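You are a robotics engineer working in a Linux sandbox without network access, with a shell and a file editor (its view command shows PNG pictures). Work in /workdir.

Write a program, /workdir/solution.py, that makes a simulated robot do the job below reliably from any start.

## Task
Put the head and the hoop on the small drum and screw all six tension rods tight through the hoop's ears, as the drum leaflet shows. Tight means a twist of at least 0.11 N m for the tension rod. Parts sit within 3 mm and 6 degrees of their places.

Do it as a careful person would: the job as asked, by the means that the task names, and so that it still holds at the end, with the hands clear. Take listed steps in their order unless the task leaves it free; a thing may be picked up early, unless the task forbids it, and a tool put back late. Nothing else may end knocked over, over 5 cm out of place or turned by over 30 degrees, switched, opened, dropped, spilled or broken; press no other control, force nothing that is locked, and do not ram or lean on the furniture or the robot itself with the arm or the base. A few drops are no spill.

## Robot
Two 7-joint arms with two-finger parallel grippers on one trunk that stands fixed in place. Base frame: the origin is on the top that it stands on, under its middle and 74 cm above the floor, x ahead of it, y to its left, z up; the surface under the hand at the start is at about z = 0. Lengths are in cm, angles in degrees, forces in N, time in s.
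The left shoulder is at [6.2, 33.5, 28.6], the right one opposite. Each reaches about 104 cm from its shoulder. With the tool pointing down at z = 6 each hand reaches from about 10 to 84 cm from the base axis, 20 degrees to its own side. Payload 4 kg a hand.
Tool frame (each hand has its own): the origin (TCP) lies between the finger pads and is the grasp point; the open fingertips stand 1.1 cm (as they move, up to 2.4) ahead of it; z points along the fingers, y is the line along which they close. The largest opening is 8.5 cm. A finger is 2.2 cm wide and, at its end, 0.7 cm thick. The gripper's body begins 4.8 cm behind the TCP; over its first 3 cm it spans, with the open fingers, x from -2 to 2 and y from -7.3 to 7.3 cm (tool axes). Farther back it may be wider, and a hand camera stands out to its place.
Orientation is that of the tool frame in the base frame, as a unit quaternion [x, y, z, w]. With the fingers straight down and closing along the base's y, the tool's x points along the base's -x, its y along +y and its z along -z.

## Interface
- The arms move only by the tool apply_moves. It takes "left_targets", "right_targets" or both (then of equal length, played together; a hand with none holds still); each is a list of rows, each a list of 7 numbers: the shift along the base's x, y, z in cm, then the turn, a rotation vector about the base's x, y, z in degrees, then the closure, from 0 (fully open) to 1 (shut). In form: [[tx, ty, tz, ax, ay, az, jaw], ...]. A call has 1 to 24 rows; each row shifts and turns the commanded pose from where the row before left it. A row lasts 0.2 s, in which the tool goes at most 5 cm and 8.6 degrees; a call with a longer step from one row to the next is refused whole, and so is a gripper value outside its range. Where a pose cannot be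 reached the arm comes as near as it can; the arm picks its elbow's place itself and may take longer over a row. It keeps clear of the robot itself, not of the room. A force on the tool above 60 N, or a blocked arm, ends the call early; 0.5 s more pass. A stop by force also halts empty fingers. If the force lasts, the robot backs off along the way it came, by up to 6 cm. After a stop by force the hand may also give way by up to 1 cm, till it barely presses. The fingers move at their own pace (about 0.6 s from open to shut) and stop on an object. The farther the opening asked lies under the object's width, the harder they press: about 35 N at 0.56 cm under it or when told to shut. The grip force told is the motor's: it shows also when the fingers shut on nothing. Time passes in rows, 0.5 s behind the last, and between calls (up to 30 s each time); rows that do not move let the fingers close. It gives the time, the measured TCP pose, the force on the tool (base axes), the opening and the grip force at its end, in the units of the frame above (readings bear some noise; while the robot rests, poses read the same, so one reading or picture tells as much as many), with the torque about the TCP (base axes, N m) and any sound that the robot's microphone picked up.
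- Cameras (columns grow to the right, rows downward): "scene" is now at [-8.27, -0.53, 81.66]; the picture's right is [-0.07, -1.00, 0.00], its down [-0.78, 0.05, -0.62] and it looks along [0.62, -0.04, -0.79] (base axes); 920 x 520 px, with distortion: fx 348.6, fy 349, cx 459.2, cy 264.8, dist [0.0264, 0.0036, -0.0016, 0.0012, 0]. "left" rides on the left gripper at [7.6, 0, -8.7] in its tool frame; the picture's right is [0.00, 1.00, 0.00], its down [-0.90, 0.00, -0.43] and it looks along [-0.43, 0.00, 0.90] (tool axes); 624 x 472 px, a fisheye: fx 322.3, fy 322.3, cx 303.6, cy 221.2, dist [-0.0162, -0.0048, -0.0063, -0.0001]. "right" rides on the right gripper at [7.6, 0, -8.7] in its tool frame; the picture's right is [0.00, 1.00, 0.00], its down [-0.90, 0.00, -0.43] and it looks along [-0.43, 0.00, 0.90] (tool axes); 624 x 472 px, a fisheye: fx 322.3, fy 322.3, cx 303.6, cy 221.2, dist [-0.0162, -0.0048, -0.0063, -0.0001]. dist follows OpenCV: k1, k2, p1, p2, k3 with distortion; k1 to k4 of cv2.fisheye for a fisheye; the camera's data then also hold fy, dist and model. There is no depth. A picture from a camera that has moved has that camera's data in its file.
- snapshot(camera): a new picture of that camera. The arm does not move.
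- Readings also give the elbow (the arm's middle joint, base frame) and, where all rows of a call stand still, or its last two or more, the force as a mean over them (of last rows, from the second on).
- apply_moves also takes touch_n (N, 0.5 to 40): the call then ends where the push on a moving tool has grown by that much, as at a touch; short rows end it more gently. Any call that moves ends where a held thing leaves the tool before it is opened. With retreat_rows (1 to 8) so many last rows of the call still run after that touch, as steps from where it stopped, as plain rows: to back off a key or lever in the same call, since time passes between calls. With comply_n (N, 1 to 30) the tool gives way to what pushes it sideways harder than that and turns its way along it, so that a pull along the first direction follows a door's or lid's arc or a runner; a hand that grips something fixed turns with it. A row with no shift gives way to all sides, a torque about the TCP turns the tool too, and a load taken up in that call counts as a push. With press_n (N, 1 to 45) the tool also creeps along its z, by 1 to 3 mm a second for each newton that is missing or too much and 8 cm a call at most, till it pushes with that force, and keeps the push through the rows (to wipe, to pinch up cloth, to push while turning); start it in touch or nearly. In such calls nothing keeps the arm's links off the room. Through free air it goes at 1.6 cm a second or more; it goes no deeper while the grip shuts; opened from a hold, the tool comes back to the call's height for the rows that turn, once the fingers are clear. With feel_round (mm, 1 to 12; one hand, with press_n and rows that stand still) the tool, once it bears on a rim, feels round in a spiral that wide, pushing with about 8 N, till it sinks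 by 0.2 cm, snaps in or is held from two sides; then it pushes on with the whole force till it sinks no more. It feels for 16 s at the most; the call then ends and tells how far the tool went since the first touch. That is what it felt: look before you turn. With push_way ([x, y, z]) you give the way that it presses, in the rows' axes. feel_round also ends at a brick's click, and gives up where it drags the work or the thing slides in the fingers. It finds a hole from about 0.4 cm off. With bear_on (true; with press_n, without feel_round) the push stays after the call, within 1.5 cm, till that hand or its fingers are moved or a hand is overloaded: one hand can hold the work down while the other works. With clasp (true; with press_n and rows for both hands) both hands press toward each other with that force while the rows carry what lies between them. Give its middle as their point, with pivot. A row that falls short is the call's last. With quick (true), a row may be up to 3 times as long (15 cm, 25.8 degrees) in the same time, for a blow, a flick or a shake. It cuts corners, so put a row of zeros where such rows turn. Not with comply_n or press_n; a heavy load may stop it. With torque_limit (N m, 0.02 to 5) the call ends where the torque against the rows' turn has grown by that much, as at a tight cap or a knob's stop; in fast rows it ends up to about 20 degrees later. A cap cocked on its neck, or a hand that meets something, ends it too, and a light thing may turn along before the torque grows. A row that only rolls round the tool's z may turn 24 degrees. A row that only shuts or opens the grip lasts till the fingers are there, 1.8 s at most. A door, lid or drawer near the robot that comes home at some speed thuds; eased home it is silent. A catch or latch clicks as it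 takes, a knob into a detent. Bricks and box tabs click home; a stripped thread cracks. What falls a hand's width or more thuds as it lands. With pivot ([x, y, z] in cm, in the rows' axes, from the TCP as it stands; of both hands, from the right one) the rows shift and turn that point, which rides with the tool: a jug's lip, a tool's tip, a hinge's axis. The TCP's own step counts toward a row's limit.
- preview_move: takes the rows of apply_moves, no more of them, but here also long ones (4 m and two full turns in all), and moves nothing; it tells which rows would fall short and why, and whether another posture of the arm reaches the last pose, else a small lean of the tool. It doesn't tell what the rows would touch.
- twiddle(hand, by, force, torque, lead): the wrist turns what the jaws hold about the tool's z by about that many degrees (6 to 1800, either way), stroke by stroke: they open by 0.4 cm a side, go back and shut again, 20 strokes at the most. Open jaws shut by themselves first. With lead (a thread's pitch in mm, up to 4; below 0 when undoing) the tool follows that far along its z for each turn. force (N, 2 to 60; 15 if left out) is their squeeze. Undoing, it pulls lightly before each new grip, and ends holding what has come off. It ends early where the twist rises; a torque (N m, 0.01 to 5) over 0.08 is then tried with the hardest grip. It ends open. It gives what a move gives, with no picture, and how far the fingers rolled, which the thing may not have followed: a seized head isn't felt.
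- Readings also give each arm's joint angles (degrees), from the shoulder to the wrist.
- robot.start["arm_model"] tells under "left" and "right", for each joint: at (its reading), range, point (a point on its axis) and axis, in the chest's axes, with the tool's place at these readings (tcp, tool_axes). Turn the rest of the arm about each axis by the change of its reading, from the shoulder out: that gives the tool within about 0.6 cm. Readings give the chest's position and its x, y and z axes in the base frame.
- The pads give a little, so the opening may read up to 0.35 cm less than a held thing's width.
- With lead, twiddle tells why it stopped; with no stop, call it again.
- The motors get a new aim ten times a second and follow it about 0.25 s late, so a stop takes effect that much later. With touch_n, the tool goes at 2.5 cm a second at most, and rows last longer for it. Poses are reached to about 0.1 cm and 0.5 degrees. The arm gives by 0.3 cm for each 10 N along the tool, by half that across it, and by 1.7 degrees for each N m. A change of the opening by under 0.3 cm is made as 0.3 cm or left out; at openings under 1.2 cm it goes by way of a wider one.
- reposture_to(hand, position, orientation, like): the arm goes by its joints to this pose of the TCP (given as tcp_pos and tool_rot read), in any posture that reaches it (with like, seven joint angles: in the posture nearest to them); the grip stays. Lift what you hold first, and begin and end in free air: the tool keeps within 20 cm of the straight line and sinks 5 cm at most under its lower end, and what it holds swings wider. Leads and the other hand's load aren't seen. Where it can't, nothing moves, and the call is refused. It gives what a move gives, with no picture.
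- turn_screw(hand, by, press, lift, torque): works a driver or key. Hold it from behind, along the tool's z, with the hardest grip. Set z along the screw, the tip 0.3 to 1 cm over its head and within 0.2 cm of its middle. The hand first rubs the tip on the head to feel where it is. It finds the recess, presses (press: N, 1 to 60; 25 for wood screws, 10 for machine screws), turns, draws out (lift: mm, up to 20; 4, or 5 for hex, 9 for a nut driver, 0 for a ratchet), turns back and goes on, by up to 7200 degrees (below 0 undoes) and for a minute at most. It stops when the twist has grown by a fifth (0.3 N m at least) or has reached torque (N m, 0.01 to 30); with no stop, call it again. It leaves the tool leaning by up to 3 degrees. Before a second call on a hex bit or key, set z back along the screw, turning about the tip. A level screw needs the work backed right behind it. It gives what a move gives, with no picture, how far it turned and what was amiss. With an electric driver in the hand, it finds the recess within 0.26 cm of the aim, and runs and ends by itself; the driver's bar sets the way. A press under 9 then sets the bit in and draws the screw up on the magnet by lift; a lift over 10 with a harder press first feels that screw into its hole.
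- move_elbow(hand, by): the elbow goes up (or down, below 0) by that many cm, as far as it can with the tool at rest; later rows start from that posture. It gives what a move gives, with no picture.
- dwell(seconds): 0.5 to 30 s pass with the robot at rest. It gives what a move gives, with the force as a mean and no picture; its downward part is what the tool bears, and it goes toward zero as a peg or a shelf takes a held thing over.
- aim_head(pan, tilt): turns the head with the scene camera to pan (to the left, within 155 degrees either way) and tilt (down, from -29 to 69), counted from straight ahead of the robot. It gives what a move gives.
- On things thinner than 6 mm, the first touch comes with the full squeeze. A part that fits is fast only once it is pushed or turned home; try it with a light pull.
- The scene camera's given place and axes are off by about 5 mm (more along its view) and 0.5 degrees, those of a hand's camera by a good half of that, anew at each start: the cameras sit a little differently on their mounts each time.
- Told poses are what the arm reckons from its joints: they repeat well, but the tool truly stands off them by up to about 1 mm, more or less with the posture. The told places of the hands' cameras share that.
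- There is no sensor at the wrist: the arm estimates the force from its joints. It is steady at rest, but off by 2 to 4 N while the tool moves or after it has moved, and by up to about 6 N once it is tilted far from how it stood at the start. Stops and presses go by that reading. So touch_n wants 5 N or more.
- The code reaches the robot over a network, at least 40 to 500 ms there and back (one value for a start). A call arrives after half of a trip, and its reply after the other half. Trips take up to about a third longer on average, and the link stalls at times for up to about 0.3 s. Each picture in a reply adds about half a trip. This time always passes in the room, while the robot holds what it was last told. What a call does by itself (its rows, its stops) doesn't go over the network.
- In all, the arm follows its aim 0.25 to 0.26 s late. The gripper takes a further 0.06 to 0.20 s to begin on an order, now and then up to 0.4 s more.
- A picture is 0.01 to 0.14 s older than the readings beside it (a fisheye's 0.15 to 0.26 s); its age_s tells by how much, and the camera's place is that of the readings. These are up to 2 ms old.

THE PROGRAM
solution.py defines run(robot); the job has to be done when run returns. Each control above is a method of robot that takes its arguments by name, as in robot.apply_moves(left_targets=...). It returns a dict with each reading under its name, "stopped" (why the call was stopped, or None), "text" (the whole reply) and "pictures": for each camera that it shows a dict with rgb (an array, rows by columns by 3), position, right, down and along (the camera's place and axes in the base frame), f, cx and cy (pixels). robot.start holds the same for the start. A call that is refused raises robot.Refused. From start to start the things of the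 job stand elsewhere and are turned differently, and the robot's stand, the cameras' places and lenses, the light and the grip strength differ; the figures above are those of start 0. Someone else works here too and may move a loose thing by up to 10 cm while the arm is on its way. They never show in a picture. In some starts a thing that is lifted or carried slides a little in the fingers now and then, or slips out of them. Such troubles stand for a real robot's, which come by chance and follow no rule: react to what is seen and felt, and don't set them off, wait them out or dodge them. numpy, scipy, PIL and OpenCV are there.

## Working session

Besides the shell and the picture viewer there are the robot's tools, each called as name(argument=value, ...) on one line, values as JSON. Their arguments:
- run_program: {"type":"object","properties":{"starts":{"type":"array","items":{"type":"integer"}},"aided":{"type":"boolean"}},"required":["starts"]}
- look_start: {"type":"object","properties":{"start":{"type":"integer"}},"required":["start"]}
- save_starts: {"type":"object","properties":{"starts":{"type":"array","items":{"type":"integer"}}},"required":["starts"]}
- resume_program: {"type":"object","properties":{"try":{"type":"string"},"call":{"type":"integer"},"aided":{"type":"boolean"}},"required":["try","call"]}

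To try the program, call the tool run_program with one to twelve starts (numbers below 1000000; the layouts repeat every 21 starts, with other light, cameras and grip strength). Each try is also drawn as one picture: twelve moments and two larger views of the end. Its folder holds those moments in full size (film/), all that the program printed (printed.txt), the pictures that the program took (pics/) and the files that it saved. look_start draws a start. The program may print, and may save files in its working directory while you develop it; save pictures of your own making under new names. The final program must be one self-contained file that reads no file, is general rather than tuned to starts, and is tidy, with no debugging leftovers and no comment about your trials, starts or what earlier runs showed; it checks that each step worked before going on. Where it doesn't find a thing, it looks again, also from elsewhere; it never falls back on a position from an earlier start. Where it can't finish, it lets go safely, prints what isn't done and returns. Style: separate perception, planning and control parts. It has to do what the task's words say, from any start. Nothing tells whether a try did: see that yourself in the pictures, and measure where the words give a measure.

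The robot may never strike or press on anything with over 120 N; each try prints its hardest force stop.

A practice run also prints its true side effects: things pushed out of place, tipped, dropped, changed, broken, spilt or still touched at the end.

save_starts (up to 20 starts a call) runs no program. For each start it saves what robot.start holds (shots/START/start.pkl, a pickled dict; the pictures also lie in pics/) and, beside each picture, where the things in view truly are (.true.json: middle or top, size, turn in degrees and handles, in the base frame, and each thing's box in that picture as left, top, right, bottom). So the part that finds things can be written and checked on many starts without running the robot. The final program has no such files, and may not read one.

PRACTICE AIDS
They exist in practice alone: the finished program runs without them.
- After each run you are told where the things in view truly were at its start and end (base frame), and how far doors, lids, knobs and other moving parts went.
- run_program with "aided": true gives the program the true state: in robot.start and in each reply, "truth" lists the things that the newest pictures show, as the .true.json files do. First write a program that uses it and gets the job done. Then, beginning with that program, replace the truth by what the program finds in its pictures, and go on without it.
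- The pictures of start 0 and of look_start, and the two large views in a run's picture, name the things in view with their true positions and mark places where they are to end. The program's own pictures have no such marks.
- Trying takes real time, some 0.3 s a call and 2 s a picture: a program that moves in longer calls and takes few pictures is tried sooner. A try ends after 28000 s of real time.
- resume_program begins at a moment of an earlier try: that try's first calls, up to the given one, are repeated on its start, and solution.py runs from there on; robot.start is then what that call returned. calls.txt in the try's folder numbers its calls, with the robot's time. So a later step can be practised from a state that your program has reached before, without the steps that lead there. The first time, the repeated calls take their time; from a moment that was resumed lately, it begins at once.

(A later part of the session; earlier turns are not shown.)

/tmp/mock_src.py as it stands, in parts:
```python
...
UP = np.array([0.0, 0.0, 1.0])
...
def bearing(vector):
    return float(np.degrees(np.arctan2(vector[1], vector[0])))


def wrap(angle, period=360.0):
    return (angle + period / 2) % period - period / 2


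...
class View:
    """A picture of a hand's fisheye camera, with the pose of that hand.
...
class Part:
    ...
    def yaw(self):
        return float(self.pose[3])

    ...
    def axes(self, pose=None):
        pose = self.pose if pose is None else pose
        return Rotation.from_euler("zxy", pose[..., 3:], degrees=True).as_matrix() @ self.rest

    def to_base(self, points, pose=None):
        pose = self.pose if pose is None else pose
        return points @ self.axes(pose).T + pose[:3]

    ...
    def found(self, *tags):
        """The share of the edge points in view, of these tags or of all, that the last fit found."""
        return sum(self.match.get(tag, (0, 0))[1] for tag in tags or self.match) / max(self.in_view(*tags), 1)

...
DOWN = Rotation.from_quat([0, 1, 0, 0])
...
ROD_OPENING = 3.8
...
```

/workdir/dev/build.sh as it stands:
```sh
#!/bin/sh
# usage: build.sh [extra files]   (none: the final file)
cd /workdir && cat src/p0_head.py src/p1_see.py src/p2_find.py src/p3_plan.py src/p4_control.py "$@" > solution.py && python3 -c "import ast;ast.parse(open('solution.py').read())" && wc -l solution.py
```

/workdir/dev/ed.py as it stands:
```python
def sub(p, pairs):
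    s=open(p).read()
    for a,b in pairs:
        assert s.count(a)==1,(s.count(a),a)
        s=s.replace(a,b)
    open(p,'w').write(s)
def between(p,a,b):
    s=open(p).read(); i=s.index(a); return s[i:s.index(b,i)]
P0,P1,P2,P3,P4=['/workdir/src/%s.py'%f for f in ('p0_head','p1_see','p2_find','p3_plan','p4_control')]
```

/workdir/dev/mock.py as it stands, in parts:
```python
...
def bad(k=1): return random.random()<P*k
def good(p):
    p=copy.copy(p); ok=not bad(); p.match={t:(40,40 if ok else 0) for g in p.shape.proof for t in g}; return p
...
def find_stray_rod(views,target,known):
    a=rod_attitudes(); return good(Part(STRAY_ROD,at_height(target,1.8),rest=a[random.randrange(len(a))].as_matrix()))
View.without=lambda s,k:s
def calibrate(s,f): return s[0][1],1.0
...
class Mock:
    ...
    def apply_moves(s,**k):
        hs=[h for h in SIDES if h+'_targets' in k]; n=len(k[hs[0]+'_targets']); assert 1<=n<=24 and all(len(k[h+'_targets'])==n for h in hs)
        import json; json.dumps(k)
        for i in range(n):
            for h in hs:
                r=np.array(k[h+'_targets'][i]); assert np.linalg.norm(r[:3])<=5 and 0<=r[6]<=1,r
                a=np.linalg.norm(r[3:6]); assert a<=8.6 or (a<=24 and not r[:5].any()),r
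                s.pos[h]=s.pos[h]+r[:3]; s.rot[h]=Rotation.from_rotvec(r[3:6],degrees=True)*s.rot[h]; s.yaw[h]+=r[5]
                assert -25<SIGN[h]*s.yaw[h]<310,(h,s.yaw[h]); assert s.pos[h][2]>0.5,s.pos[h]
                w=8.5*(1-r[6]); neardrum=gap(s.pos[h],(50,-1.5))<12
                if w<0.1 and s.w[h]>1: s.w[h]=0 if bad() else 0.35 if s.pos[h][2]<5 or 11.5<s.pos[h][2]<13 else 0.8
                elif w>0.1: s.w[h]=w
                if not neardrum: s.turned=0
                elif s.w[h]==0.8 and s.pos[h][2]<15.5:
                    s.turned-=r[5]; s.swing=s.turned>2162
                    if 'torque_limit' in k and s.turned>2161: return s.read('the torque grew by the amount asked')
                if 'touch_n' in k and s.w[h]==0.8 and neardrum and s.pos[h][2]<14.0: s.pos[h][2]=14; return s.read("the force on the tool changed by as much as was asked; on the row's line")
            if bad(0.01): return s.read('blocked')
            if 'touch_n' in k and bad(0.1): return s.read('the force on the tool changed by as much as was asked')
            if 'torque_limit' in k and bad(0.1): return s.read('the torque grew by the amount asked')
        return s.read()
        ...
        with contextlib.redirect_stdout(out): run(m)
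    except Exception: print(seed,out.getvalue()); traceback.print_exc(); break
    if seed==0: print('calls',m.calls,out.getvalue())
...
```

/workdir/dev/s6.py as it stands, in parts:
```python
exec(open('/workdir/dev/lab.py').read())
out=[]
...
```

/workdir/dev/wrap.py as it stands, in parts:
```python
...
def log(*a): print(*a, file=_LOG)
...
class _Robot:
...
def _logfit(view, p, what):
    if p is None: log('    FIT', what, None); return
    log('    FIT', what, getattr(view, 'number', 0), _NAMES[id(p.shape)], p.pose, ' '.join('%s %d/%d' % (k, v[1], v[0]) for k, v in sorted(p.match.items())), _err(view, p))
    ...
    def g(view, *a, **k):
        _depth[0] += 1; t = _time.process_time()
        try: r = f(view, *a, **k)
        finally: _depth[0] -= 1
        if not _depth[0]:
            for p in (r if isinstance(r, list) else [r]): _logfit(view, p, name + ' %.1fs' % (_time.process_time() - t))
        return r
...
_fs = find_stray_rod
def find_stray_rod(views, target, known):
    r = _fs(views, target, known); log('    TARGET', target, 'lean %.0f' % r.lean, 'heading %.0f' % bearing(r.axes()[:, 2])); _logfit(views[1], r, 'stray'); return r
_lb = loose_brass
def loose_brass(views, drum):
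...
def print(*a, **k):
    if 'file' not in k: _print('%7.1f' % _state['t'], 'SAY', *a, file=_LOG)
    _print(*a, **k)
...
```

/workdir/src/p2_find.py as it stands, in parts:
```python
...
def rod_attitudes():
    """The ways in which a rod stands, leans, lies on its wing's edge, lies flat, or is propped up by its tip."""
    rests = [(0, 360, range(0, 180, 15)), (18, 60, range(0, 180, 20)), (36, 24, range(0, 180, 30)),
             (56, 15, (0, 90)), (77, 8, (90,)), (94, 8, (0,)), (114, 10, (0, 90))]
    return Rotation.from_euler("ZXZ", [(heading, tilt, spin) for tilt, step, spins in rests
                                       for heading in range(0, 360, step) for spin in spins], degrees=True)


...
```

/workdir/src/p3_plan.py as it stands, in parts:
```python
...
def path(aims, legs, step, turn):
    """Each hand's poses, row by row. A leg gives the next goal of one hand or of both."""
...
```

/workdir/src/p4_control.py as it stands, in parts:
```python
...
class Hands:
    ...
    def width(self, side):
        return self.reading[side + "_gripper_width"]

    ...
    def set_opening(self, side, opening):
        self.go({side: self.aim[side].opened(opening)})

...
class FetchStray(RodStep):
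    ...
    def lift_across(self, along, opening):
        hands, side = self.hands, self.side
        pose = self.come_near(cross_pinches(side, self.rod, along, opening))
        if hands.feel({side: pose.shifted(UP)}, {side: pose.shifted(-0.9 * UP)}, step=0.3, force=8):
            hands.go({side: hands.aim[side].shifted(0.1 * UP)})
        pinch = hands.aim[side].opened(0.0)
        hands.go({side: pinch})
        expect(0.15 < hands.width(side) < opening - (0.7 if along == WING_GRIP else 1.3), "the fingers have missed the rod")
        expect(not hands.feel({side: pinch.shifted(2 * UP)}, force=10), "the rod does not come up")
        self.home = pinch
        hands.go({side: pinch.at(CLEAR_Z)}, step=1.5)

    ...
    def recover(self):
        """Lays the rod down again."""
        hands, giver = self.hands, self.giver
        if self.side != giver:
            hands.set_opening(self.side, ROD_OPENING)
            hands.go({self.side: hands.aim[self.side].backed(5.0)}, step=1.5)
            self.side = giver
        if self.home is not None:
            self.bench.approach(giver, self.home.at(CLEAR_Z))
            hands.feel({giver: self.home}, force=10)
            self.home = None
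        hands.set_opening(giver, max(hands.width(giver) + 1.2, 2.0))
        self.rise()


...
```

```bash
cd /workdir && cat > /tmp/e.py <<'EOF'
import sys; sys.path.insert(0,'/workdir/dev')
from ed import *
sub(P4, [
('''opening - (0.7 if along == WING_GRIP else 1.3)''','''opening - 0.7'''),
('''hands.set_opening(giver, max(hands.width(giver) + 1.2, 2.0))''','''hands.set_opening(giver, ROD_OPENING)'''),
])
sub('/workdir/dev/mock.py', [
('''    a=rod_attitudes(); return good(''','''    a=rod_attitudes(); return None if bad(3) else good('''),
('''View.without=''','''def find_offered_rod(views,g): return good(g)
View.without='''),
])
sub('/workdir/dev/wrap.py', [
('''    r = _fs(views, target, known); log('    TARGET', target, 'lean %.0f' % r.lean, 'heading %.0f' % bearing(r.axes()[:, 2])); _logfit(views[1], r, 'stray'); return r
''','''    r = _fs(views, target, known); log('    TARGET', target, r and ('lean %.0f' % r.lean, 'heading %.0f' % bearing(r.axes()[:, 2]))); _logfit(views[1], r, 'stray'); return r
_fo = find_offered_rod
def find_offered_rod(views, g):
    r = _fo(views, g); log('    SAY OFFER moved', r.to_base(6 * UP) - g.to_base(6 * UP), r.pose[3:], 'found %.2f' % r.found()); _logfit(views[1], r, 'offered'); return r
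'''),
])
EOF
python3 /tmp/e.py && timeout 550 python3 dev/mock.py 120 30
```

```text
calls 550 Rod 1 is tight: it has borne 0.70 N m.
Rod 2 is tight: it has borne 0.70 N m.
Rod 3 is tight: it has borne 0.70 N m.
Rod 4 is tight: it has borne 0.70 N m.
Rod 5 is tight: it has borne 0.70 N m.
Rod 6 is tight: it has borne 0.70 N m.
The drum is assembled.

6 Trouble while putting the head on: the head has left the hands
Trouble while putting the head on: the head has not come up with the hands
Trouble while putting the head on: the head is not where it was seen
Trouble while putting the head on: the head has left the hands
Trouble while putting the head on: the shell is not where it was seen
Trouble while putting the hoop on: blocked
Trouble while putting the hoop on: the hoop has slipped
Trouble while putting the hoop on: the hoop does not sit well
Rod 1 is tight: it has borne 0.70 N m.
Trouble while screwing in rod 2: the drum is not where it was seen
Trouble while screwing in rod 2: the fingers have missed the wing
Trouble while screwing in rod 2: the drum is not where it was seen
Trouble while picking up a fallen rod: there is no room for a hand
Trouble while screwing in rod 2: the fingers have missed the wing
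Trouble while screwing in rod 2: the fingers met something
Trouble while screwing in rod 2: the fingers have missed the wing
Trouble while screwing in rod 3: the drum is not where it was seen
Trouble while screwing in rod 3: the fingers have missed the wing
Trouble while screwing in rod 3: blocked
Trouble while picking up a fallen rod: the hand met something
Trouble while picking up a fallen rod: there is no room for a hand
Trouble while screwing in rod 3: the fallen rod is not in the hand
Trouble while screwing in rod 3: the fingers have missed the wing
Trouble while picking up a fallen rod: the fingers have missed the rod
Trouble while picking up a fallen rod: the fallen rod is not where it was seen
Trouble while screwing in rod 3: the fallen rod is not in the hand
Trouble while screwing in rod 4: the fingers have missed the wing
Trouble while picking up a fallen rod: the hand met something
Trouble while picking up a fallen rod: the fallen rod is not where it was seen
Trouble while screwing in rod 4: the fallen rod is not in the hand
Trouble while screwing in rod 4: the fingers have missed the wing
Trouble while picking up a fallen rod: the hand met something
Trouble while picking up a fallen rod: there is no room for a hand
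Trouble while screwing in rod 4: the fallen rod is not in the hand
Rod 4 is tight: it has borne 0.70 N m.
Trouble while screwing in rod 5: the drum is not where it was seen
Trouble while screwing in rod 5: blocked
Trouble while picking up a fallen rod: there is no room for a hand
Trouble while picking up a fallen rod: the fallen rod is not where it was seen
Trouble while screwing in rod 5: the fallen rod is not in the hand
Trouble while screwing in rod 5: blocked
Trouble while screwing in rod 5: the fingers have missed the wing
Trouble while screwing in rod 5: the drum is not where it was seen
Trouble while screwing in rod 6: the drum is not where it was seen
Trouble while screwing in rod 6: the fingers have missed the wing
Trouble while picking up a fallen rod: there is no room for a hand
Trouble while picking up a fallen rod: the fallen rod is not where it was seen
Trouble while screwing in rod 6: the fallen rod is not in the hand
Trouble while screwing in rod 6: the fingers have missed the wing
Trouble while screwing in rod 6: the drum is not where it was seen

5 Rod 1 is tight: it has borne 0.70 N m.
5 Rod 2 is tight: it has borne 0.70 N m.
5 Rod 3 is tight: it has borne 0.70 N m.
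5 Rod 4 is tight: it has borne 0.70 N m.
5 Rod 5 is tight: it has borne 0.70 N m.
5 Rod 6 is tight: it has borne 0.70 N m.
5 The drum is assembled.
3 Trouble while putting the head on: blocked
2 Trouble while screwing in rod 6: blocked
2 Trouble while putting the head on: the head has left the hands
1 Trouble while putting the hoop on: the hoop is not where it was seen
1 Trouble while screwing in rod 4: blocked
1 Trouble while screwing in rod 6: the fingers have missed the wing
1 Trouble while checking the finished drum: not every rod is to be seen in its lug
1 Trouble while screwing in rod 1: the fingers met something
1 Trouble while finding the shell: the shell is not where it was seen
1 Trouble while putting the head on: the head is not where it was seen
1 Not done: putting the head on; putting the hoop on; screwing in the six rodsTraceback (most recent call last):
  File "/workdir/dev/mock.py", line 66, in <module>
    with contextlib.redirect_stdout(out): run(m)
                                          ~~~^^^
  File "/tmp/mock_src.py", line 1778, in run
    undone = assemble(bench)
  File "/tmp/mock_src.py", line 1773, in assemble
    return [step.name for step in (*steps, Inspect(bench)) if not attempt(step)]
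                                                                  ~~~~~~~^^^^^^
  File "/tmp/mock_src.py", line 1757, in attempt
    if succeeds(step, step.run):
       ~~~~~~~~^^^^^^^^^^^^^^^^
  File "/tmp/mock_src.py", line 1747, in succeeds
    action()
    ~~~~~~^^
  File "/tmp/mock_src.py", line 1515, in run
    self.fetch(rod)
    ~~~~~~~~~~^^^^^
  File "/tmp/mock_src.py", line 1554, in fetch
    expect(attempt(step, tries=2), "the fallen rod is not in the hand")
           ~~~~~~~^^^^^^^^^^^^^^^
  File "/tmp/mock_src.py", line 1757, in attempt
    if succeeds(step, step.run):
       ~~~~~~~~^^^^^^^^^^^^^^^^
  File "/tmp/mock_src.py", line 1747, in succeeds
    action()
    ~~~~~~^^
  File "/tmp/mock_src.py", line 1417, in run
    self.lift_across(SHANK_GRIP, 2.0)
    ~~~~~~~~~~~~~~~~^^^^^^^^^^^^^^^^^
  File "/tmp/mock_src.py", line 1444, in lift_across
    pose = self.come_near(cross_pinches(side, self.rod, along, opening))
  File "/tmp/mock_src.py", line 1432, in come_near
    self.bench.approach(self.side, pose.backed(3.0).at(CLEAR_Z))
    ~~~~~~~~~~~~~~~~~~~^^^^^^^^^^^^^^^^^^^^^^^^^^^^^^^^^^^^^^^^^
  File "/tmp/mock_src.py", line 1072, in approach
    self.hands.travel({side: pose})
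    ~~~~~~~~~~~~~~~~~^^^^^^^^^^^^^^
  File "/tmp/mock_src.py", line 1008, in travel
    self.go(*over_the_top(self.aim, goals))
    ~~~~~~~^^^^^^^^^^^^^^^^^^^^^^^^^^^^^^^^
  File "/tmp/mock_src.py", line 1000, in go
    stopped = self.move(*legs, **pace)
  File "/tmp/mock_src.py", line 985, in move
    self.reading = self.robot.apply_moves(**{side + "_targets": plans[side][0] for side in plans}, **options)
                   ~~~~~~~~~~~~~~~~~~~~~~^^^^^^^^^^^^^^^^^^^^^^^^^^^^^^^^^^^^^^^^^^^^^^^^^^^^^^^^^^^^^^^^^^^^
  File "/workdir/dev/mock.py", line 48, in apply_moves
    assert -25<SIGN[h]*s.yaw[h]<310,(h,s.yaw[h]); assert s.pos[h][2]>0.5,s.pos[h]
           ^^^^^^^^^^^^^^^^^^^^^^^^
AssertionError: ('left', np.float64(-26.960000000000488))
```

```bash
cd /workdir && python3 - <<'EOF'
import sys; sys.path.insert(0,'/workdir/dev')
from ed import *
sub('/workdir/dev/mock.py', [("s.yaw[h]+=r[5]","s.yaw[h]+=wrap((s.rot[h]*DOWN.inv()).as_euler('ZYX',degrees=True)[0]-s.yaw[h])"),
("except Exception: print(seed,out.getvalue());","except Exception: print(seed,out.getvalue()[-600:]);")])
EOF
timeout 570 python3 dev/mock.py 120 40 2>&1 | cut -c1-150 | tail -50
```

```text
calls 550 Rod 1 is tight: it has borne 0.70 N m.
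Rod 2 is tight: it has borne 0.70 N m.
Rod 3 is tight: it has borne 0.70 N m.
Rod 4 is tight: it has borne 0.70 N m.
Rod 5 is tight: it has borne 0.70 N m.
Rod 6 is tight: it has borne 0.70 N m.
The drum is assembled.

137 Trouble while checking the finished drum: not every rod is to be seen in its lug
97 Rod 4 is tight: it has borne 0.70 N m.
95 Rod 2 is tight: it has borne 0.70 N m.
94 Rod 3 is tight: it has borne 0.70 N m.
94 Rod 5 is tight: it has borne 0.70 N m.
93 Rod 1 is tight: it has borne 0.70 N m.
91 Rod 6 is tight: it has borne 0.70 N m.
81 The drum is assembled.
71 Trouble while picking up a fallen rod: there is no room for a hand
71 Trouble while screwing in rod 4: the fingers have missed the wing
67 Trouble while screwing in rod 5: the fingers have missed the wing
65 Trouble while screwing in rod 6: the fingers have missed the wing
57 Trouble while screwing in rod 2: the fingers have missed the wing
56 Trouble while screwing in rod 3: the fingers have missed the wing
50 Trouble while screwing in rod 1: the fingers have missed the wing
49 Trouble while picking up a fallen rod: the hand met something
34 Trouble while putting the head on: the head is not where it was seen
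32 Trouble while picking up a fallen rod: the fallen rod is not where it was seen
32 Trouble while screwing in rod 6: the drum is not where it was seen
31 Trouble while screwing in rod 3: blocked
31 Trouble while screwing in rod 1: blocked
28 Trouble while screwing in rod 2: the drum is not where it was seen
27 Trouble while putting the head on: the head has left the hands
27 Trouble while screwing in rod 5: blocked
26 Trouble while screwing in rod 4: blocked
25 Trouble while picking up a fallen rod: the rod does not come up
24 Trouble while finding the shell: the shell is not where it was seen
24 Trouble while putting the hoop on: the hoop has slipped
24 Trouble while screwing in rod 3: the drum is not where it was seen
24 Trouble while screwing in rod 1: the drum is not where it was seen
23 Trouble while screwing in rod 2: blocked
22 Trouble while screwing in rod 6: blocked
22 Trouble while putting the head on: the head has not come up with the hands
22 Trouble while screwing in rod 5: the drum is not where it was seen
22 Trouble while checking the finished drum: the drum is not where it was seen
21 Trouble while screwing in rod 6: the fallen rod is not in the hand
21 Trouble while screwing in rod 4: the drum is not where it was seen
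20 Trouble while picking up a fallen rod: blocked
19 Trouble while screwing in rod 3: the fallen rod is not in the hand
18 Trouble while putting the hoop on: the hoop is not where it was seen
```

```bash
cd /workdir && echo "SEED=0; drops(['path','low','low','rack','head','askew','ear'])" > /tmp/x.py && dev/build.sh dev/wrap.py dev/x_3.py /tmp/x.py
```

```text
1918 solution.py
```

run_program(starts=[0,1,4,3], aided=true)

```text
start 0: the program ran to its end; ended at 1869 s after 1060 calls; force stops 0; side effects: none; picture: runs/024_start0/film.png
truly, at the start (base frame, cm): drum head middle [47.0, -27.0, 4.5], turned 90.0 degrees; drum hoop middle [47.0, 24.0, 2.1], turned 90.0 degrees; tension rod middle [63.8, -16.5, 4.7], turned -180.0 degrees; tension rod middle [63.8, -23.0, 4.7], turned -180.0 degrees; tension rod middle [63.8, -29.5, 4.7], turned -180.0 degrees; tension rod middle [63.8, 13.5, 4.7], turned -180.0 degrees; tension rod middle [63.8, 20.0, 4.7], turned -180.0 degrees; tension rod middle [63.8, 26.5, 4.7], turned -180.0 degrees; drum leaflet middle [19.0, -2.2, 13.3], turned 84.0 degrees; small drum shell middle [50.0, -1.5, 5.3], turned 90.0 degrees; small drum tray middle [52.0, -1.5, 2.5], turned 90.0 degrees; reel deck zero button middle [59.2, -67.5, 15.4], slid to -0.0 (shut 0.0, open 0.2)
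truly, at the end (base frame, cm): drum head middle [50.4, -1.5, 9.0], turned 87.0 degrees; drum hoop middle [50.3, -1.6, 10.1], turned 88.0 degrees; tension rod middle [50.6, 7.8, 10.1], turned -110.0 degrees; tension rod middle [42.4, -6.4, 9.8], turned 67.0 degrees; tension rod middle [63.8, -29.5, 4.7], turned -180.0 degrees; tension rod middle [50.0, -10.8, 10.1], turned -112.0 degrees; tension rod middle [58.2, -6.4, 10.1], turned -109.0 degrees; tension rod middle [55.6, -13.3, 1.6], turned -113.0 degrees; small drum shell middle [50.3, -1.5, 5.3], turned 88.0 degrees; small drum tray middle [52.0, -1.5, 2.5], turned 90.0 degrees; reel deck zero button middle [59.2, -67.5, 15.4], slid to -0.0 (shut 0.0, open 0.2)
truly, parts that move: reel deck zero button slides from 0 (shut) to 2 (open) mm: -0 at the start, -0 to -0 on the way, -0 at the end; reel deck stop button slides from 0 (shut) to 2 (open) mm: -0 at the start, -0 to -0 on the way, -0 at the end; reel deck play button slides from 0 (shut) to 2 (open) mm: -0 at the start, -0 to -0 on the way, -0 at the end; reel deck wind button slides from 0 (shut) to 2 (open) mm: -0 at the start, -0 to -0 on the way, -0 at the end; reel deck rewind button slides from 0 (shut) to 2 (open) mm: -0 at the start, -0 to -0 on the way, -0 at the end
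Trouble while screwing in rod 1: dropped on purpose
Rod 1 is tight: it has borne 0.00 N m.
Trouble while screwing in rod 2: dropped on purpose
Trouble while picking up a fallen rod: the fingers have missed the rod
Trouble while picking up a fallen rod: the fallen rod is not where it was seen
Trouble while screwing in rod 2: the fallen rod is not in the hand
Trouble while screwing in rod 2: the rod has slipped
Trouble while screwing in rod 2: the rod has slipped
Trouble while screwing in rod 2: the rod has slipped
Trouble while screwing in rod 2: the rod has slipped
Trouble while screwing in rod 3: dropped on purpose
Rod 3 is tight: it has borne 0.00 N m.
Trouble while screwing in rod 4: dropped on purpose
Trouble while picking up a fallen rod: a hand fell short of its aim
Trouble while screwing in rod 4: the rod does not go through the ear
Trouble while screwing in rod 4: the rod does not go through the ear
Trouble while screwing in rod 4: the rod has slipped
Trouble while screwing in rod 4: the rod does not go through the ear
Trouble while screwing in rod 4: the rod has slipped
Trouble while screwing in rod 5: dropped on purpose
Trouble while picking up a fallen rod: the rod is not where it should be
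Trouble while screwing in rod 5: the rod does not go through the ear
Trouble while screwing in rod 5: the rod has slipped
Trouble while screwing in rod 5: the rod has slipped
Trouble while screwing in rod 5: the rod has slipped
Trouble while screwing in rod 5: the rod has slipped
Trouble while screwing in rod 6: dropped on purpose
Rod 6 is tight: it has borne 0.00 N m.
Not done: screwing in rod 2; screwing in rod 4; screwing in rod 5

start 1: the program ran to its end; ended at 2422 s after 1199 calls; force stops 0; side effects: none; picture: runs/024_start1/film.png
truly, at the start (base frame, cm): drum head middle [47.0, -37.0, 4.5], turned 90.0 degrees; drum hoop middle [47.0, 14.0, 2.1], turned 90.0 degrees; tension rod middle [63.8, -26.5, 4.7], turned -180.0 degrees; tension rod middle [63.8, -33.0, 4.7], turned -180.0 degrees; tension rod middle [63.8, -39.5, 4.7], turned -180.0 degrees; tension rod middle [63.8, 3.5, 4.7], turned -180.0 degrees; tension rod middle [63.8, 10.0, 4.7], turned -180.0 degrees; tension rod middle [63.8, 16.5, 4.7], turned -180.0 degrees; small drum shell middle [50.0, -11.5, 5.3], turned 90.0 degrees; small drum tray middle [52.0, -11.5, 2.5], turned 90.0 degrees; drum leaflet middle [20.4, -3.1, 13.3], turned 84.0 degrees
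truly, at the end (base frame, cm): drum head middle [50.1, -11.4, 9.0], turned 89.0 degrees; drum hoop middle [50.1, -11.3, 10.1], turned 89.0 degrees; tension rod middle [58.3, -6.9, 10.1], turned -111.0 degrees; tension rod middle [50.0, -20.7, 10.1], turned -111.0 degrees; tension rod middle [55.4, -31.3, 1.6], turned 178.0 degrees; tension rod middle [50.3, -2.1, 10.1], turned -111.0 degrees; tension rod middle [58.6, -16.1, 9.8], turned -78.0 degrees; tension rod middle [42.2, -6.7, 10.1], turned -111.0 degrees; small drum shell middle [50.2, -11.4, 5.3], turned 89.0 degrees; small drum tray middle [52.0, -11.5, 2.5], turned 90.0 degrees; drum leaflet middle [20.4, -3.1, 13.3], turned 84.0 degrees; reel deck zero button middle [59.2, -77.5, 15.4], slid to -0.0 (shut 0.0, open 0.2)
truly, parts that move: reel deck zero button slides from 0 (shut) to 2 (open) mm: -0 at the start, -0 to -0 on the way, -0 at the end; reel deck stop button slides from 0 (shut) to 2 (open) mm: -0 at the start, -0 to -0 on the way, -0 at the end
Trouble while screwing in rod 1: dropped on purpose
Trouble while screwing in rod 1: the fingers have missed the wing
Rod 1 is tight: it has borne 0.00 N m.
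Trouble while screwing in rod 2: dropped on purpose
Rod 2 is tight: it has borne 0.00 N m.
Trouble while screwing in rod 3: dropped on purpose
Rod 3 is tight: it has borne 0.00 N m.
Trouble while screwing in rod 4: dropped on purpose
Trouble while picking up a fallen rod: a hand fell short of its aim
Rod 4 is tight: it has borne 0.00 N m.
Trouble while screwing in rod 5: dropped on purpose
Trouble while picking up a fallen rod: the hand met something
Trouble while picking up a fallen rod: the fingers met something
Trouble while screwing in rod 5: the fallen rod is not in the hand
Trouble while picking up a fallen rod: the fingers met something
Trouble while picking up a fallen rod: the fallen rod is not where it was seen
Trouble while screwing in rod 5: the fallen rod is not in the hand
Trouble while screwing in rod 5: the rod is not where it was seen
Trouble while screwing in rod 5: no rod is to be seen
Trouble while screwing in rod 5: the rod is not where it was seen
Trouble while screwing in rod 6: no rod is to be seen
Trouble while screwing in rod 6: no rod is to be seen
Trouble while screwing in rod 6: dropped on purpose
Trouble while picking up a fallen rod: a hand fell short of its aim
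Trouble while picking up a fallen rod: a hand fell short of its aim
Trouble while screwing in rod 6: the fallen rod is not in the hand
Trouble while picking up a fallen rod: a hand fell short of its aim
Trouble while picking up a fallen rod: a hand fell short of its aim
Trouble while screwing in rod 6: the fallen rod is not in the hand
Trouble while picking up a fallen rod: a hand fell short of its aim
Trouble while picking up a fallen rod: a hand fell short of its aim
Trouble while screwing in rod 6: the fallen rod is not in the hand
Not done: screwing in rod 5; screwing in rod 6

start 4: the program ran to its end; ended at 1875 s after 1088 calls; force stops 0; side effects: drum rod0 on the floor; picture: runs/024_start4/film.png
truly, at the start (base frame, cm): drum head middle [42.0, -32.0, 4.5], turned 90.0 degrees; drum hoop middle [42.0, 19.0, 2.1], turned 90.0 degrees; tension rod middle [58.8, -21.5, 4.7], turned -180.0 degrees; tension rod middle [58.8, -28.0, 4.7], turned -180.0 degrees; tension rod middle [58.8, -34.5, 4.7], turned -180.0 degrees; tension rod middle [58.8, 8.5, 4.7], turned -180.0 degrees; tension rod middle [58.8, 15.0, 4.7], turned -180.0 degrees; tension rod middle [58.8, 21.5, 4.7], turned -180.0 degrees; drum leaflet middle [18.4, -3.0, 13.3], turned 92.0 degrees; small drum shell middle [45.0, -6.5, 5.3], turned 90.0 degrees; small drum tray middle [47.0, -6.5, 2.5], turned 90.0 degrees
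truly, at the end (base frame, cm): drum head middle [45.1, -6.3, 9.0], turned 87.0 degrees; drum hoop middle [45.1, -6.3, 10.1], turned 88.0 degrees; tension rod middle [53.0, -11.1, 10.1], turned 69.0 degrees; tension rod middle [53.3, -1.8, 10.1], turned -110.0 degrees; tension rod middle [44.8, -15.6, 10.1], turned -112.0 degrees; tension rod middle [45.3, 3.0, 10.1], turned -121.0 degrees; tension rod middle [37.2, -1.4, 10.1], turned -110.0 degrees; small drum shell middle [45.1, -6.3, 5.3], turned 89.0 degrees; small drum tray middle [47.0, -6.5, 2.5], turned 90.0 degrees; drum leaflet middle [18.4, -3.0, 13.3], turned 92.0 degrees; reel deck zero button middle [54.2, -72.5, 15.4], slid to -0.0 (shut 0.0, open 0.2)
truly, parts that move: reel deck zero button slides from 0 (shut) to 2 (open) mm: -0 at the start, -0 to -0 on the way, -0 at the end; reel deck stop button slides from 0 (shut) to 2 (open) mm: -0 at the start, -0 to -0 on the way, -0 at the end; reel deck play button slides from 0 (shut) to 2 (open) mm: -0 at the start, -0 to -0 on the way, -0 at the end; reel deck wind button slides from 0 (shut) to 2 (open) mm: -0 at the start, -0 to -0 on the way, -0 at the end; reel deck rewind button slides from 0 (shut) to 2 (open) mm: -0 at the start, -0 to -0 on the way, -0 at the end
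Trouble while screwing in rod 1: dropped on purpose
Trouble while picking up a fallen rod: the fingers have missed the rod
Rod 1 is tight: it has borne 0.00 N m.
Trouble while screwing in rod 2: dropped on purpose
Rod 2 is tight: it has borne 0.00 N m.
Trouble while screwing in rod 3: dropped on purpose
Rod 3 is tight: it has borne 0.00 N m.
Trouble while screwing in rod 4: dropped on purpose
Rod 4 is tight: it has borne 0.00 N m.
Trouble while screwing in rod 5: dropped on purpose
Trouble while picking up a fallen rod: the fingers met something
Trouble while picking up a fallen rod: the fingers met something
Trouble while screwing in rod 5: the fallen rod is not in the hand
Trouble while picking up a fallen rod: the fingers met something
Trouble while picking up a fallen rod: the fingers met something
Trouble while screwing in rod 5: the fallen rod is not in the hand
Trouble while picking up a fallen rod: the fingers met something
Trouble while picking up a fallen rod: the fingers met something
Trouble while screwing in rod 5: the fallen rod is not in the hand
Trouble while picking up a fallen rod: the fingers met something
Rod 5 is tight: it has borne 0.00 N m.
Trouble while screwing in rod 6: no rod is to be seen
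Trouble while screwing in rod 6: no rod is to be seen
Trouble while screwing in rod 6: no rod is to be seen
Trouble while screwing in rod 6: no rod is to be seen
Trouble while screwing in rod 6: no rod is to be seen
Trouble while screwing in rod 6: no rod is to be seen
Not done: screwing in rod 6

start 3: the program ran to its end; ended at 1533 s after 1038 calls; force stops 0; side effects: none; picture: runs/024_start3/film.png
truly, at the start (base frame, cm): drum head middle [47.0, -17.0, 4.5], turned 90.0 degrees; drum hoop middle [47.0, 34.0, 2.1], turned 90.0 degrees; tension rod middle [63.8, -6.5, 4.7], turned -180.0 degrees; tension rod middle [63.8, -13.0, 4.7], turned -180.0 degrees; tension rod middle [63.8, -19.5, 4.7], turned -180.0 degrees; tension rod middle [63.8, 23.5, 4.7], turned -180.0 degrees; tension rod middle [63.8, 30.0, 4.7], turned -180.0 degrees; tension rod middle [63.8, 36.5, 4.7], turned -180.0 degrees; small drum shell middle [50.0, 8.5, 5.3], turned 90.0 degrees; small drum tray middle [52.0, 8.5, 2.5], turned 90.0 degrees; drum leaflet middle [19.3, -0.2, 13.3], turned 82.0 degrees
truly, at the end (base frame, cm): drum head middle [50.1, 8.6, 9.0], turned 90.0 degrees; drum hoop middle [50.1, 8.6, 10.1], turned 90.0 degrees; tension rod middle [66.5, 0.5, 1.6], turned -169.0 degrees; tension rod middle [54.9, -11.4, 1.6], turned 180.0 degrees; tension rod middle [48.0, -11.8, 1.6], turned 88.0 degrees; tension rod middle [50.1, -0.8, 10.1], turned 70.0 degrees; tension rod middle [58.1, 3.9, 10.1], turned 70.0 degrees; tension rod middle [38.5, 8.3, 1.6], turned -20.0 degrees; small drum shell middle [50.0, 8.5, 5.3], turned 90.0 degrees; small drum tray middle [52.0, 8.5, 2.5], turned 90.0 degrees; drum leaflet middle [19.3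, -0.2, 13.3], turned 82.0 degrees; reel deck zero button middle [59.2, -57.5, 15.4], slid to -0.0 (shut 0.0, open 0.2)
truly, parts that move: reel deck zero button slides from 0 (shut) to 2 (open) mm: -0 at the start, -0 to -0 on the way, -0 at the end; reel deck stop button slides from 0 (shut) to 2 (open) mm: -0 at the start, -0 to -0 on the way, -0 at the end; reel deck play button slides from 0 (shut) to 2 (open) mm: -0 at the start, -0 to -0 on the way, -0 at the end; reel deck wind button slides from 0 (shut) to 2 (open) mm: -0 at the start, -0 to -0 on the way, -0 at the end; reel deck rewind button slides from 0 (shut) to 2 (open) mm: -0 at the start, -0 to -0 on the way, -0 at the end
Trouble while screwing in rod 1: dropped on purpose
Rod 1 is tight: it has borne 0.00 N m.
Trouble while screwing in rod 2: dropped on purpose
Trouble while screwing in rod 2: a hand fell short of its aim
Trouble while screwing in rod 2: a hand fell short of its aim
Trouble while screwing in rod 2: a hand fell short of its aim
Trouble while screwing in rod 2: a hand fell short of its aim
Trouble while screwing in rod 2: a hand fell short of its aim
Trouble while screwing in rod 3: dropped on purpose
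Rod 3 is tight: it has borne 0.00 N m.
Trouble while screwing in rod 4: dropped on purpose
Trouble while picking up a fallen rod: a hand fell short of its aim
Trouble while picking up a fallen rod: the fallen rod is not where it was seen
Trouble while screwing in rod 4: the fallen rod is not in the hand
Trouble while screwing in rod 4: a hand fell short of its aim
Trouble while screwing in rod 4: a hand fell short of its aim
Trouble while screwing in rod 4: a hand fell short of its aim
Trouble while screwing in rod 4: a hand fell short of its aim
Trouble while screwing in rod 5: dropped on purpose
Trouble while screwing in rod 5: a hand fell short of its aim
Trouble while screwing in rod 5: a hand fell short of its aim
Trouble while screwing in rod 5: a hand fell short of its aim
Trouble while screwing in rod 5: a hand fell short of its aim
Trouble while screwing in rod 5: a hand fell short of its aim
Trouble while screwing in rod 6: dropped on purpose
Trouble while screwing in rod 6: a hand fell short of its aim
Trouble while screwing in rod 6: a hand fell short of its aim
Trouble while screwing in rod 6: the rod has slipped
Trouble while screwing in rod 6: the fingers have missed the wing
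Trouble while screwing in rod 6: a hand fell short of its aim
Not done: screwing in rod 2; screwing in rod 4; screwing in rod 5; screwing in rod 6
```

```bash
cd /workdir/runs/024_start3 && grep -n -B4 "fell short" log.txt | grep -v "^--" | cut -c1-330 | head -60
```

```text
420-    OFF left [-0.05 -0.11  0.08]
421-  361.8 FitRod.look_again.find_stray.stray_near.approach right 9  P [59.82, 7.73, 27.09] A -179.8 0.3 -0.1 F [-0.8, 0.3, -0.5] T [-0.09, -0.03, -0.02] w 8.48 J7 -36.7 E [37.0, -10.0, 46.0]
422-    TEXT ['right hand out of reach, approached as far as the arm can: row 9 (row 9: joint 4 at its end (1 is at the shoulder); short by 3.5 cm and 0.0 degrees)']
423-    OFF right [-1.86 -3.02  0.79]
424:  361.8 SAY Trouble while screwing in rod 2: a hand fell short of its aim
476-    OFF left [-0.06 -0.08  0.  ]
477-  402.1 FitRod.look_again.find_stray.stray_near.approach right 9  P [59.69, 7.78, 26.97] A 179.9 0.1 -0.0 F [-1.4, 0.7, -0.8] T [-0.15, -0.09, -0.14] w 8.52 J7 -36.7 E [36.0, -10.0, 47.0]
478-    TEXT ['right hand out of reach, approached as far as the arm can: row 9 (row 9: joint 4 at its end (1 is at the shoulder); short by 3.5 cm and 0.0 degrees)']
479-    OFF right [-1.92 -3.04  0.67]
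480:  402.1 SAY Trouble while screwing in rod 2: a hand fell short of its aim
533-    OFF left [ 0.01 -0.01 -0.01]
534-  441.5 FitRod.look_again.find_stray.stray_near.approach right 9  P [59.75, 7.66, 26.93] A 179.9 -0.1 -0.1 F [-0.6, 0.6, 0.3] T [0.03, 0.04, -0.07] w 8.52 J7 -36.7 E [37.0, -10.0, 46.0]
535-    TEXT ['right hand out of reach, approached as far as the arm can: row 9 (row 9: joint 4 at its end (1 is at the shoulder); short by 3.5 cm and 0.0 degrees)']
536-    OFF right [-1.87 -3.15  0.63]
537:  441.5 SAY Trouble while screwing in rod 2: a hand fell short of its aim
589-    OFF left [ 0.   -0.09  0.01]
590-  480.7 FitRod.look_again.find_stray.stray_near.approach right 9  P [59.69, 7.77, 26.96] A -180.0 0.0 0.0 F [-1.9, 0.4, 1.2] T [-0.1, -0.33, -0.19] w 8.52 J7 -36.9 E [37.0, -10.0, 46.0]
591-    TEXT ['right hand out of reach, approached as far as the arm can: row 9 (row 9: joint 4 at its end (1 is at the shoulder); short by 3.5 cm and 0.0 degrees)']
592-    OFF right [-1.97 -3.01  0.66]
593:  480.7 SAY Trouble while screwing in rod 2: a hand fell short of its aim
645-    OFF left [-0.03 -0.06  0.05]
646-  522.2 FitRod.look_again.find_stray.stray_near.approach right 9  P [59.72, 7.75, 27.04] A 179.9 0.1 -0.0 F [-0.3, 0.3, -1.2] T [-0.02, 0.05, -0.06] w 8.52 J7 -36.9 E [37.0, -10.0, 46.0]
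647-    TEXT ['right hand out of reach, approached as far as the arm can: row 9 (row 9: joint 4 at its end (1 is at the shoulder); short by 3.6 cm and 0.0 degrees)']
648-    OFF right [-1.98 -2.99  0.74]
649:  522.2 SAY Trouble while screwing in rod 2: a hand fell short of its aim
904-    TEXT ['right hand out of reach, approached as far as the arm can: row 23 (row 23: joint 6 at its end (1 is at the shoulder); short by 0.2 cm and 6.0 degrees)']
905-  770.0 FitRod.fetch.FetchStray.hand_over right 24  P [47.38, 6.06, 21.5] A -131.6 -22.9 0.1 F [0.2, 3.4, -0.1] T [-0.31, 0.18, -0.24] w 0.52 J7 5.5 E [33.0, -7.0, 48.0]
906-    TEXT ['right hand out of reach, approached as far as the arm can: row 1 (row 1: joint 6 at its end (1 is at the shoulder); short by 0.2 cm and 3.0 degrees)']
907-    OFF right [-2.61  0.69  3.5 ]
908:  770.0 SAY Trouble while picking up a fallen rod: a hand fell short of its aim
1009-    OFF left [ 0.01 -0.07 -0.03]
1010-  904.6 FitRod.look_again.find_stray.stray_near.approach right 9  P [59.75, 7.76, 27.08] A 179.8 0.2 -0.0 F [-0.8, 2.1, 0.6] T [-0.24, -0.11, -0.09] w 8.52 J7 -37.1 E [37.0, -10.0, 46.0]
1011-    TEXT ['right hand out of reach, approached as far as the arm can: row 9 (row 9: joint 4 at its end (1 is at the shoulder); short by 3.5 cm and 0.0 degrees)']
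1012-    OFF right [-1.9  -3.09  0.78]
1013:  904.6 SAY Trouble while screwing in rod 4: a hand fell short of its aim
1061-    OFF left [ 0.03 -0.12  0.  ]
1062-  943.5 FitRod.look_again.find_stray.stray_near.approach right 9  P [59.79, 7.85, 26.99] A -179.9 0.3 -0.1 F [-0.2, -0.3, 0.1] T [0.01, 0.19, -0.1] w 8.48 J7 -36.8 E [37.0, -10.0, 46.0]
1063-    TEXT ['right hand out of reach, approached as far as the arm can: row 9 (row 9: joint 4 at its end (1 is at the shoulder); short by 3.6 cm and 0.0 degrees)']
1064-    OFF right [-1.86 -2.96  0.69]
1065:  943.5 SAY Trouble while screwing in rod 4: a hand fell short of its aim
1113-    OFF left [ 0.02 -0.02  0.01]
1114-  983.4 FitRod.look_again.find_stray.stray_near.approach right 9  P [59.74, 7.79, 27.06] A 179.9 0.1 -0.2 F [-0.3, 0.4, -0.8] T [-0.01, -0.02, -0.17] w 8.52 J7 -37.1 E [37.0, -10.0, 46.0]
1115-    TEXT ['right hand out of reach, approached as far as the arm can: row 9 (row 9: joint 4 at its end (1 is at the shoulder); short by 3.6 cm and 0.0 degrees)']
1116-    OFF right [-1.89 -2.99  0.76]
1117:  983.4 SAY Trouble while screwing in rod 4: a hand fell short of its aim
1164-    OFF left [ 0.03  0.01 -0.02]
1165- 1022.7 FitRod.look_again.find_stray.stray_near.approach right 9  P [59.79, 7.77, 27.04] A -179.9 0.3 -0.1 F [-2.6, 0.2, 0.2] T [-0.04, -0.12, -0.14] w 8.52 J7 -36.8 E [37.0, -10.0, 46.0]
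1166-    TEXT ['right hand out of reach, approached as far as the arm can: row 9 (row 9: joint 4 at its end (1 is at the shoulder); short by 3.6 cm and 0.0 degrees)']
1167-    OFF right [-1.85 -3.02  0.74]
1168: 1022.7 SAY Trouble while screwing in rod 4: a hand fell short of its aim
1240-    OFF left [ 0.03 -0.1   0.05]
1241- 1081.2 FitRod.look_again.find_stray.stray_near.approach right 8  P [61.02, 5.99, 26.78] A -179.7 0.0 0.0 F [-1.2, 0.7, 1.7] T [-0.11, 0.13, -0.21] w 8.52 J7 -34.4 E [37.0, -11.0, 47.0]
1242-    TEXT ['right hand out of reach, approached as far as the arm can: row 8 (row 8: joint 4 at its end (1 is at the shoulder); short by 2.4 cm and 0.0 degrees)']
1243-    OFF right [-1.44 -1.88  0.48]
1244: 1081.2 SAY Trouble while screwing in rod 5: a hand fell short of its aim
1290-    OFF left [-0.03 -0.06  0.01]
1291- 1120.6 FitRod.look_again.find_stray.stray_near.approach right 8  P [61.21, 5.97, 26.77] A 180.0 0.2 -0.1 F [-1.7, 1.4, -0.6] T [-0.21, -0.07, -0.23] w 8.52 J7 -34.9 E [38.0, -11.0, 46.0]
1292-    TEXT ['right hand out of reach, approached as far as the arm can: row 8 (row 8: joint 4 at its end (1 is at the shoulder); short by 2.3 cm and 0.0 degrees)']
1293-    OFF right [-1.29 -1.88  0.47]
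1294: 1120.6 SAY Trouble while screwing in rod 5: a hand fell short of its aim
```

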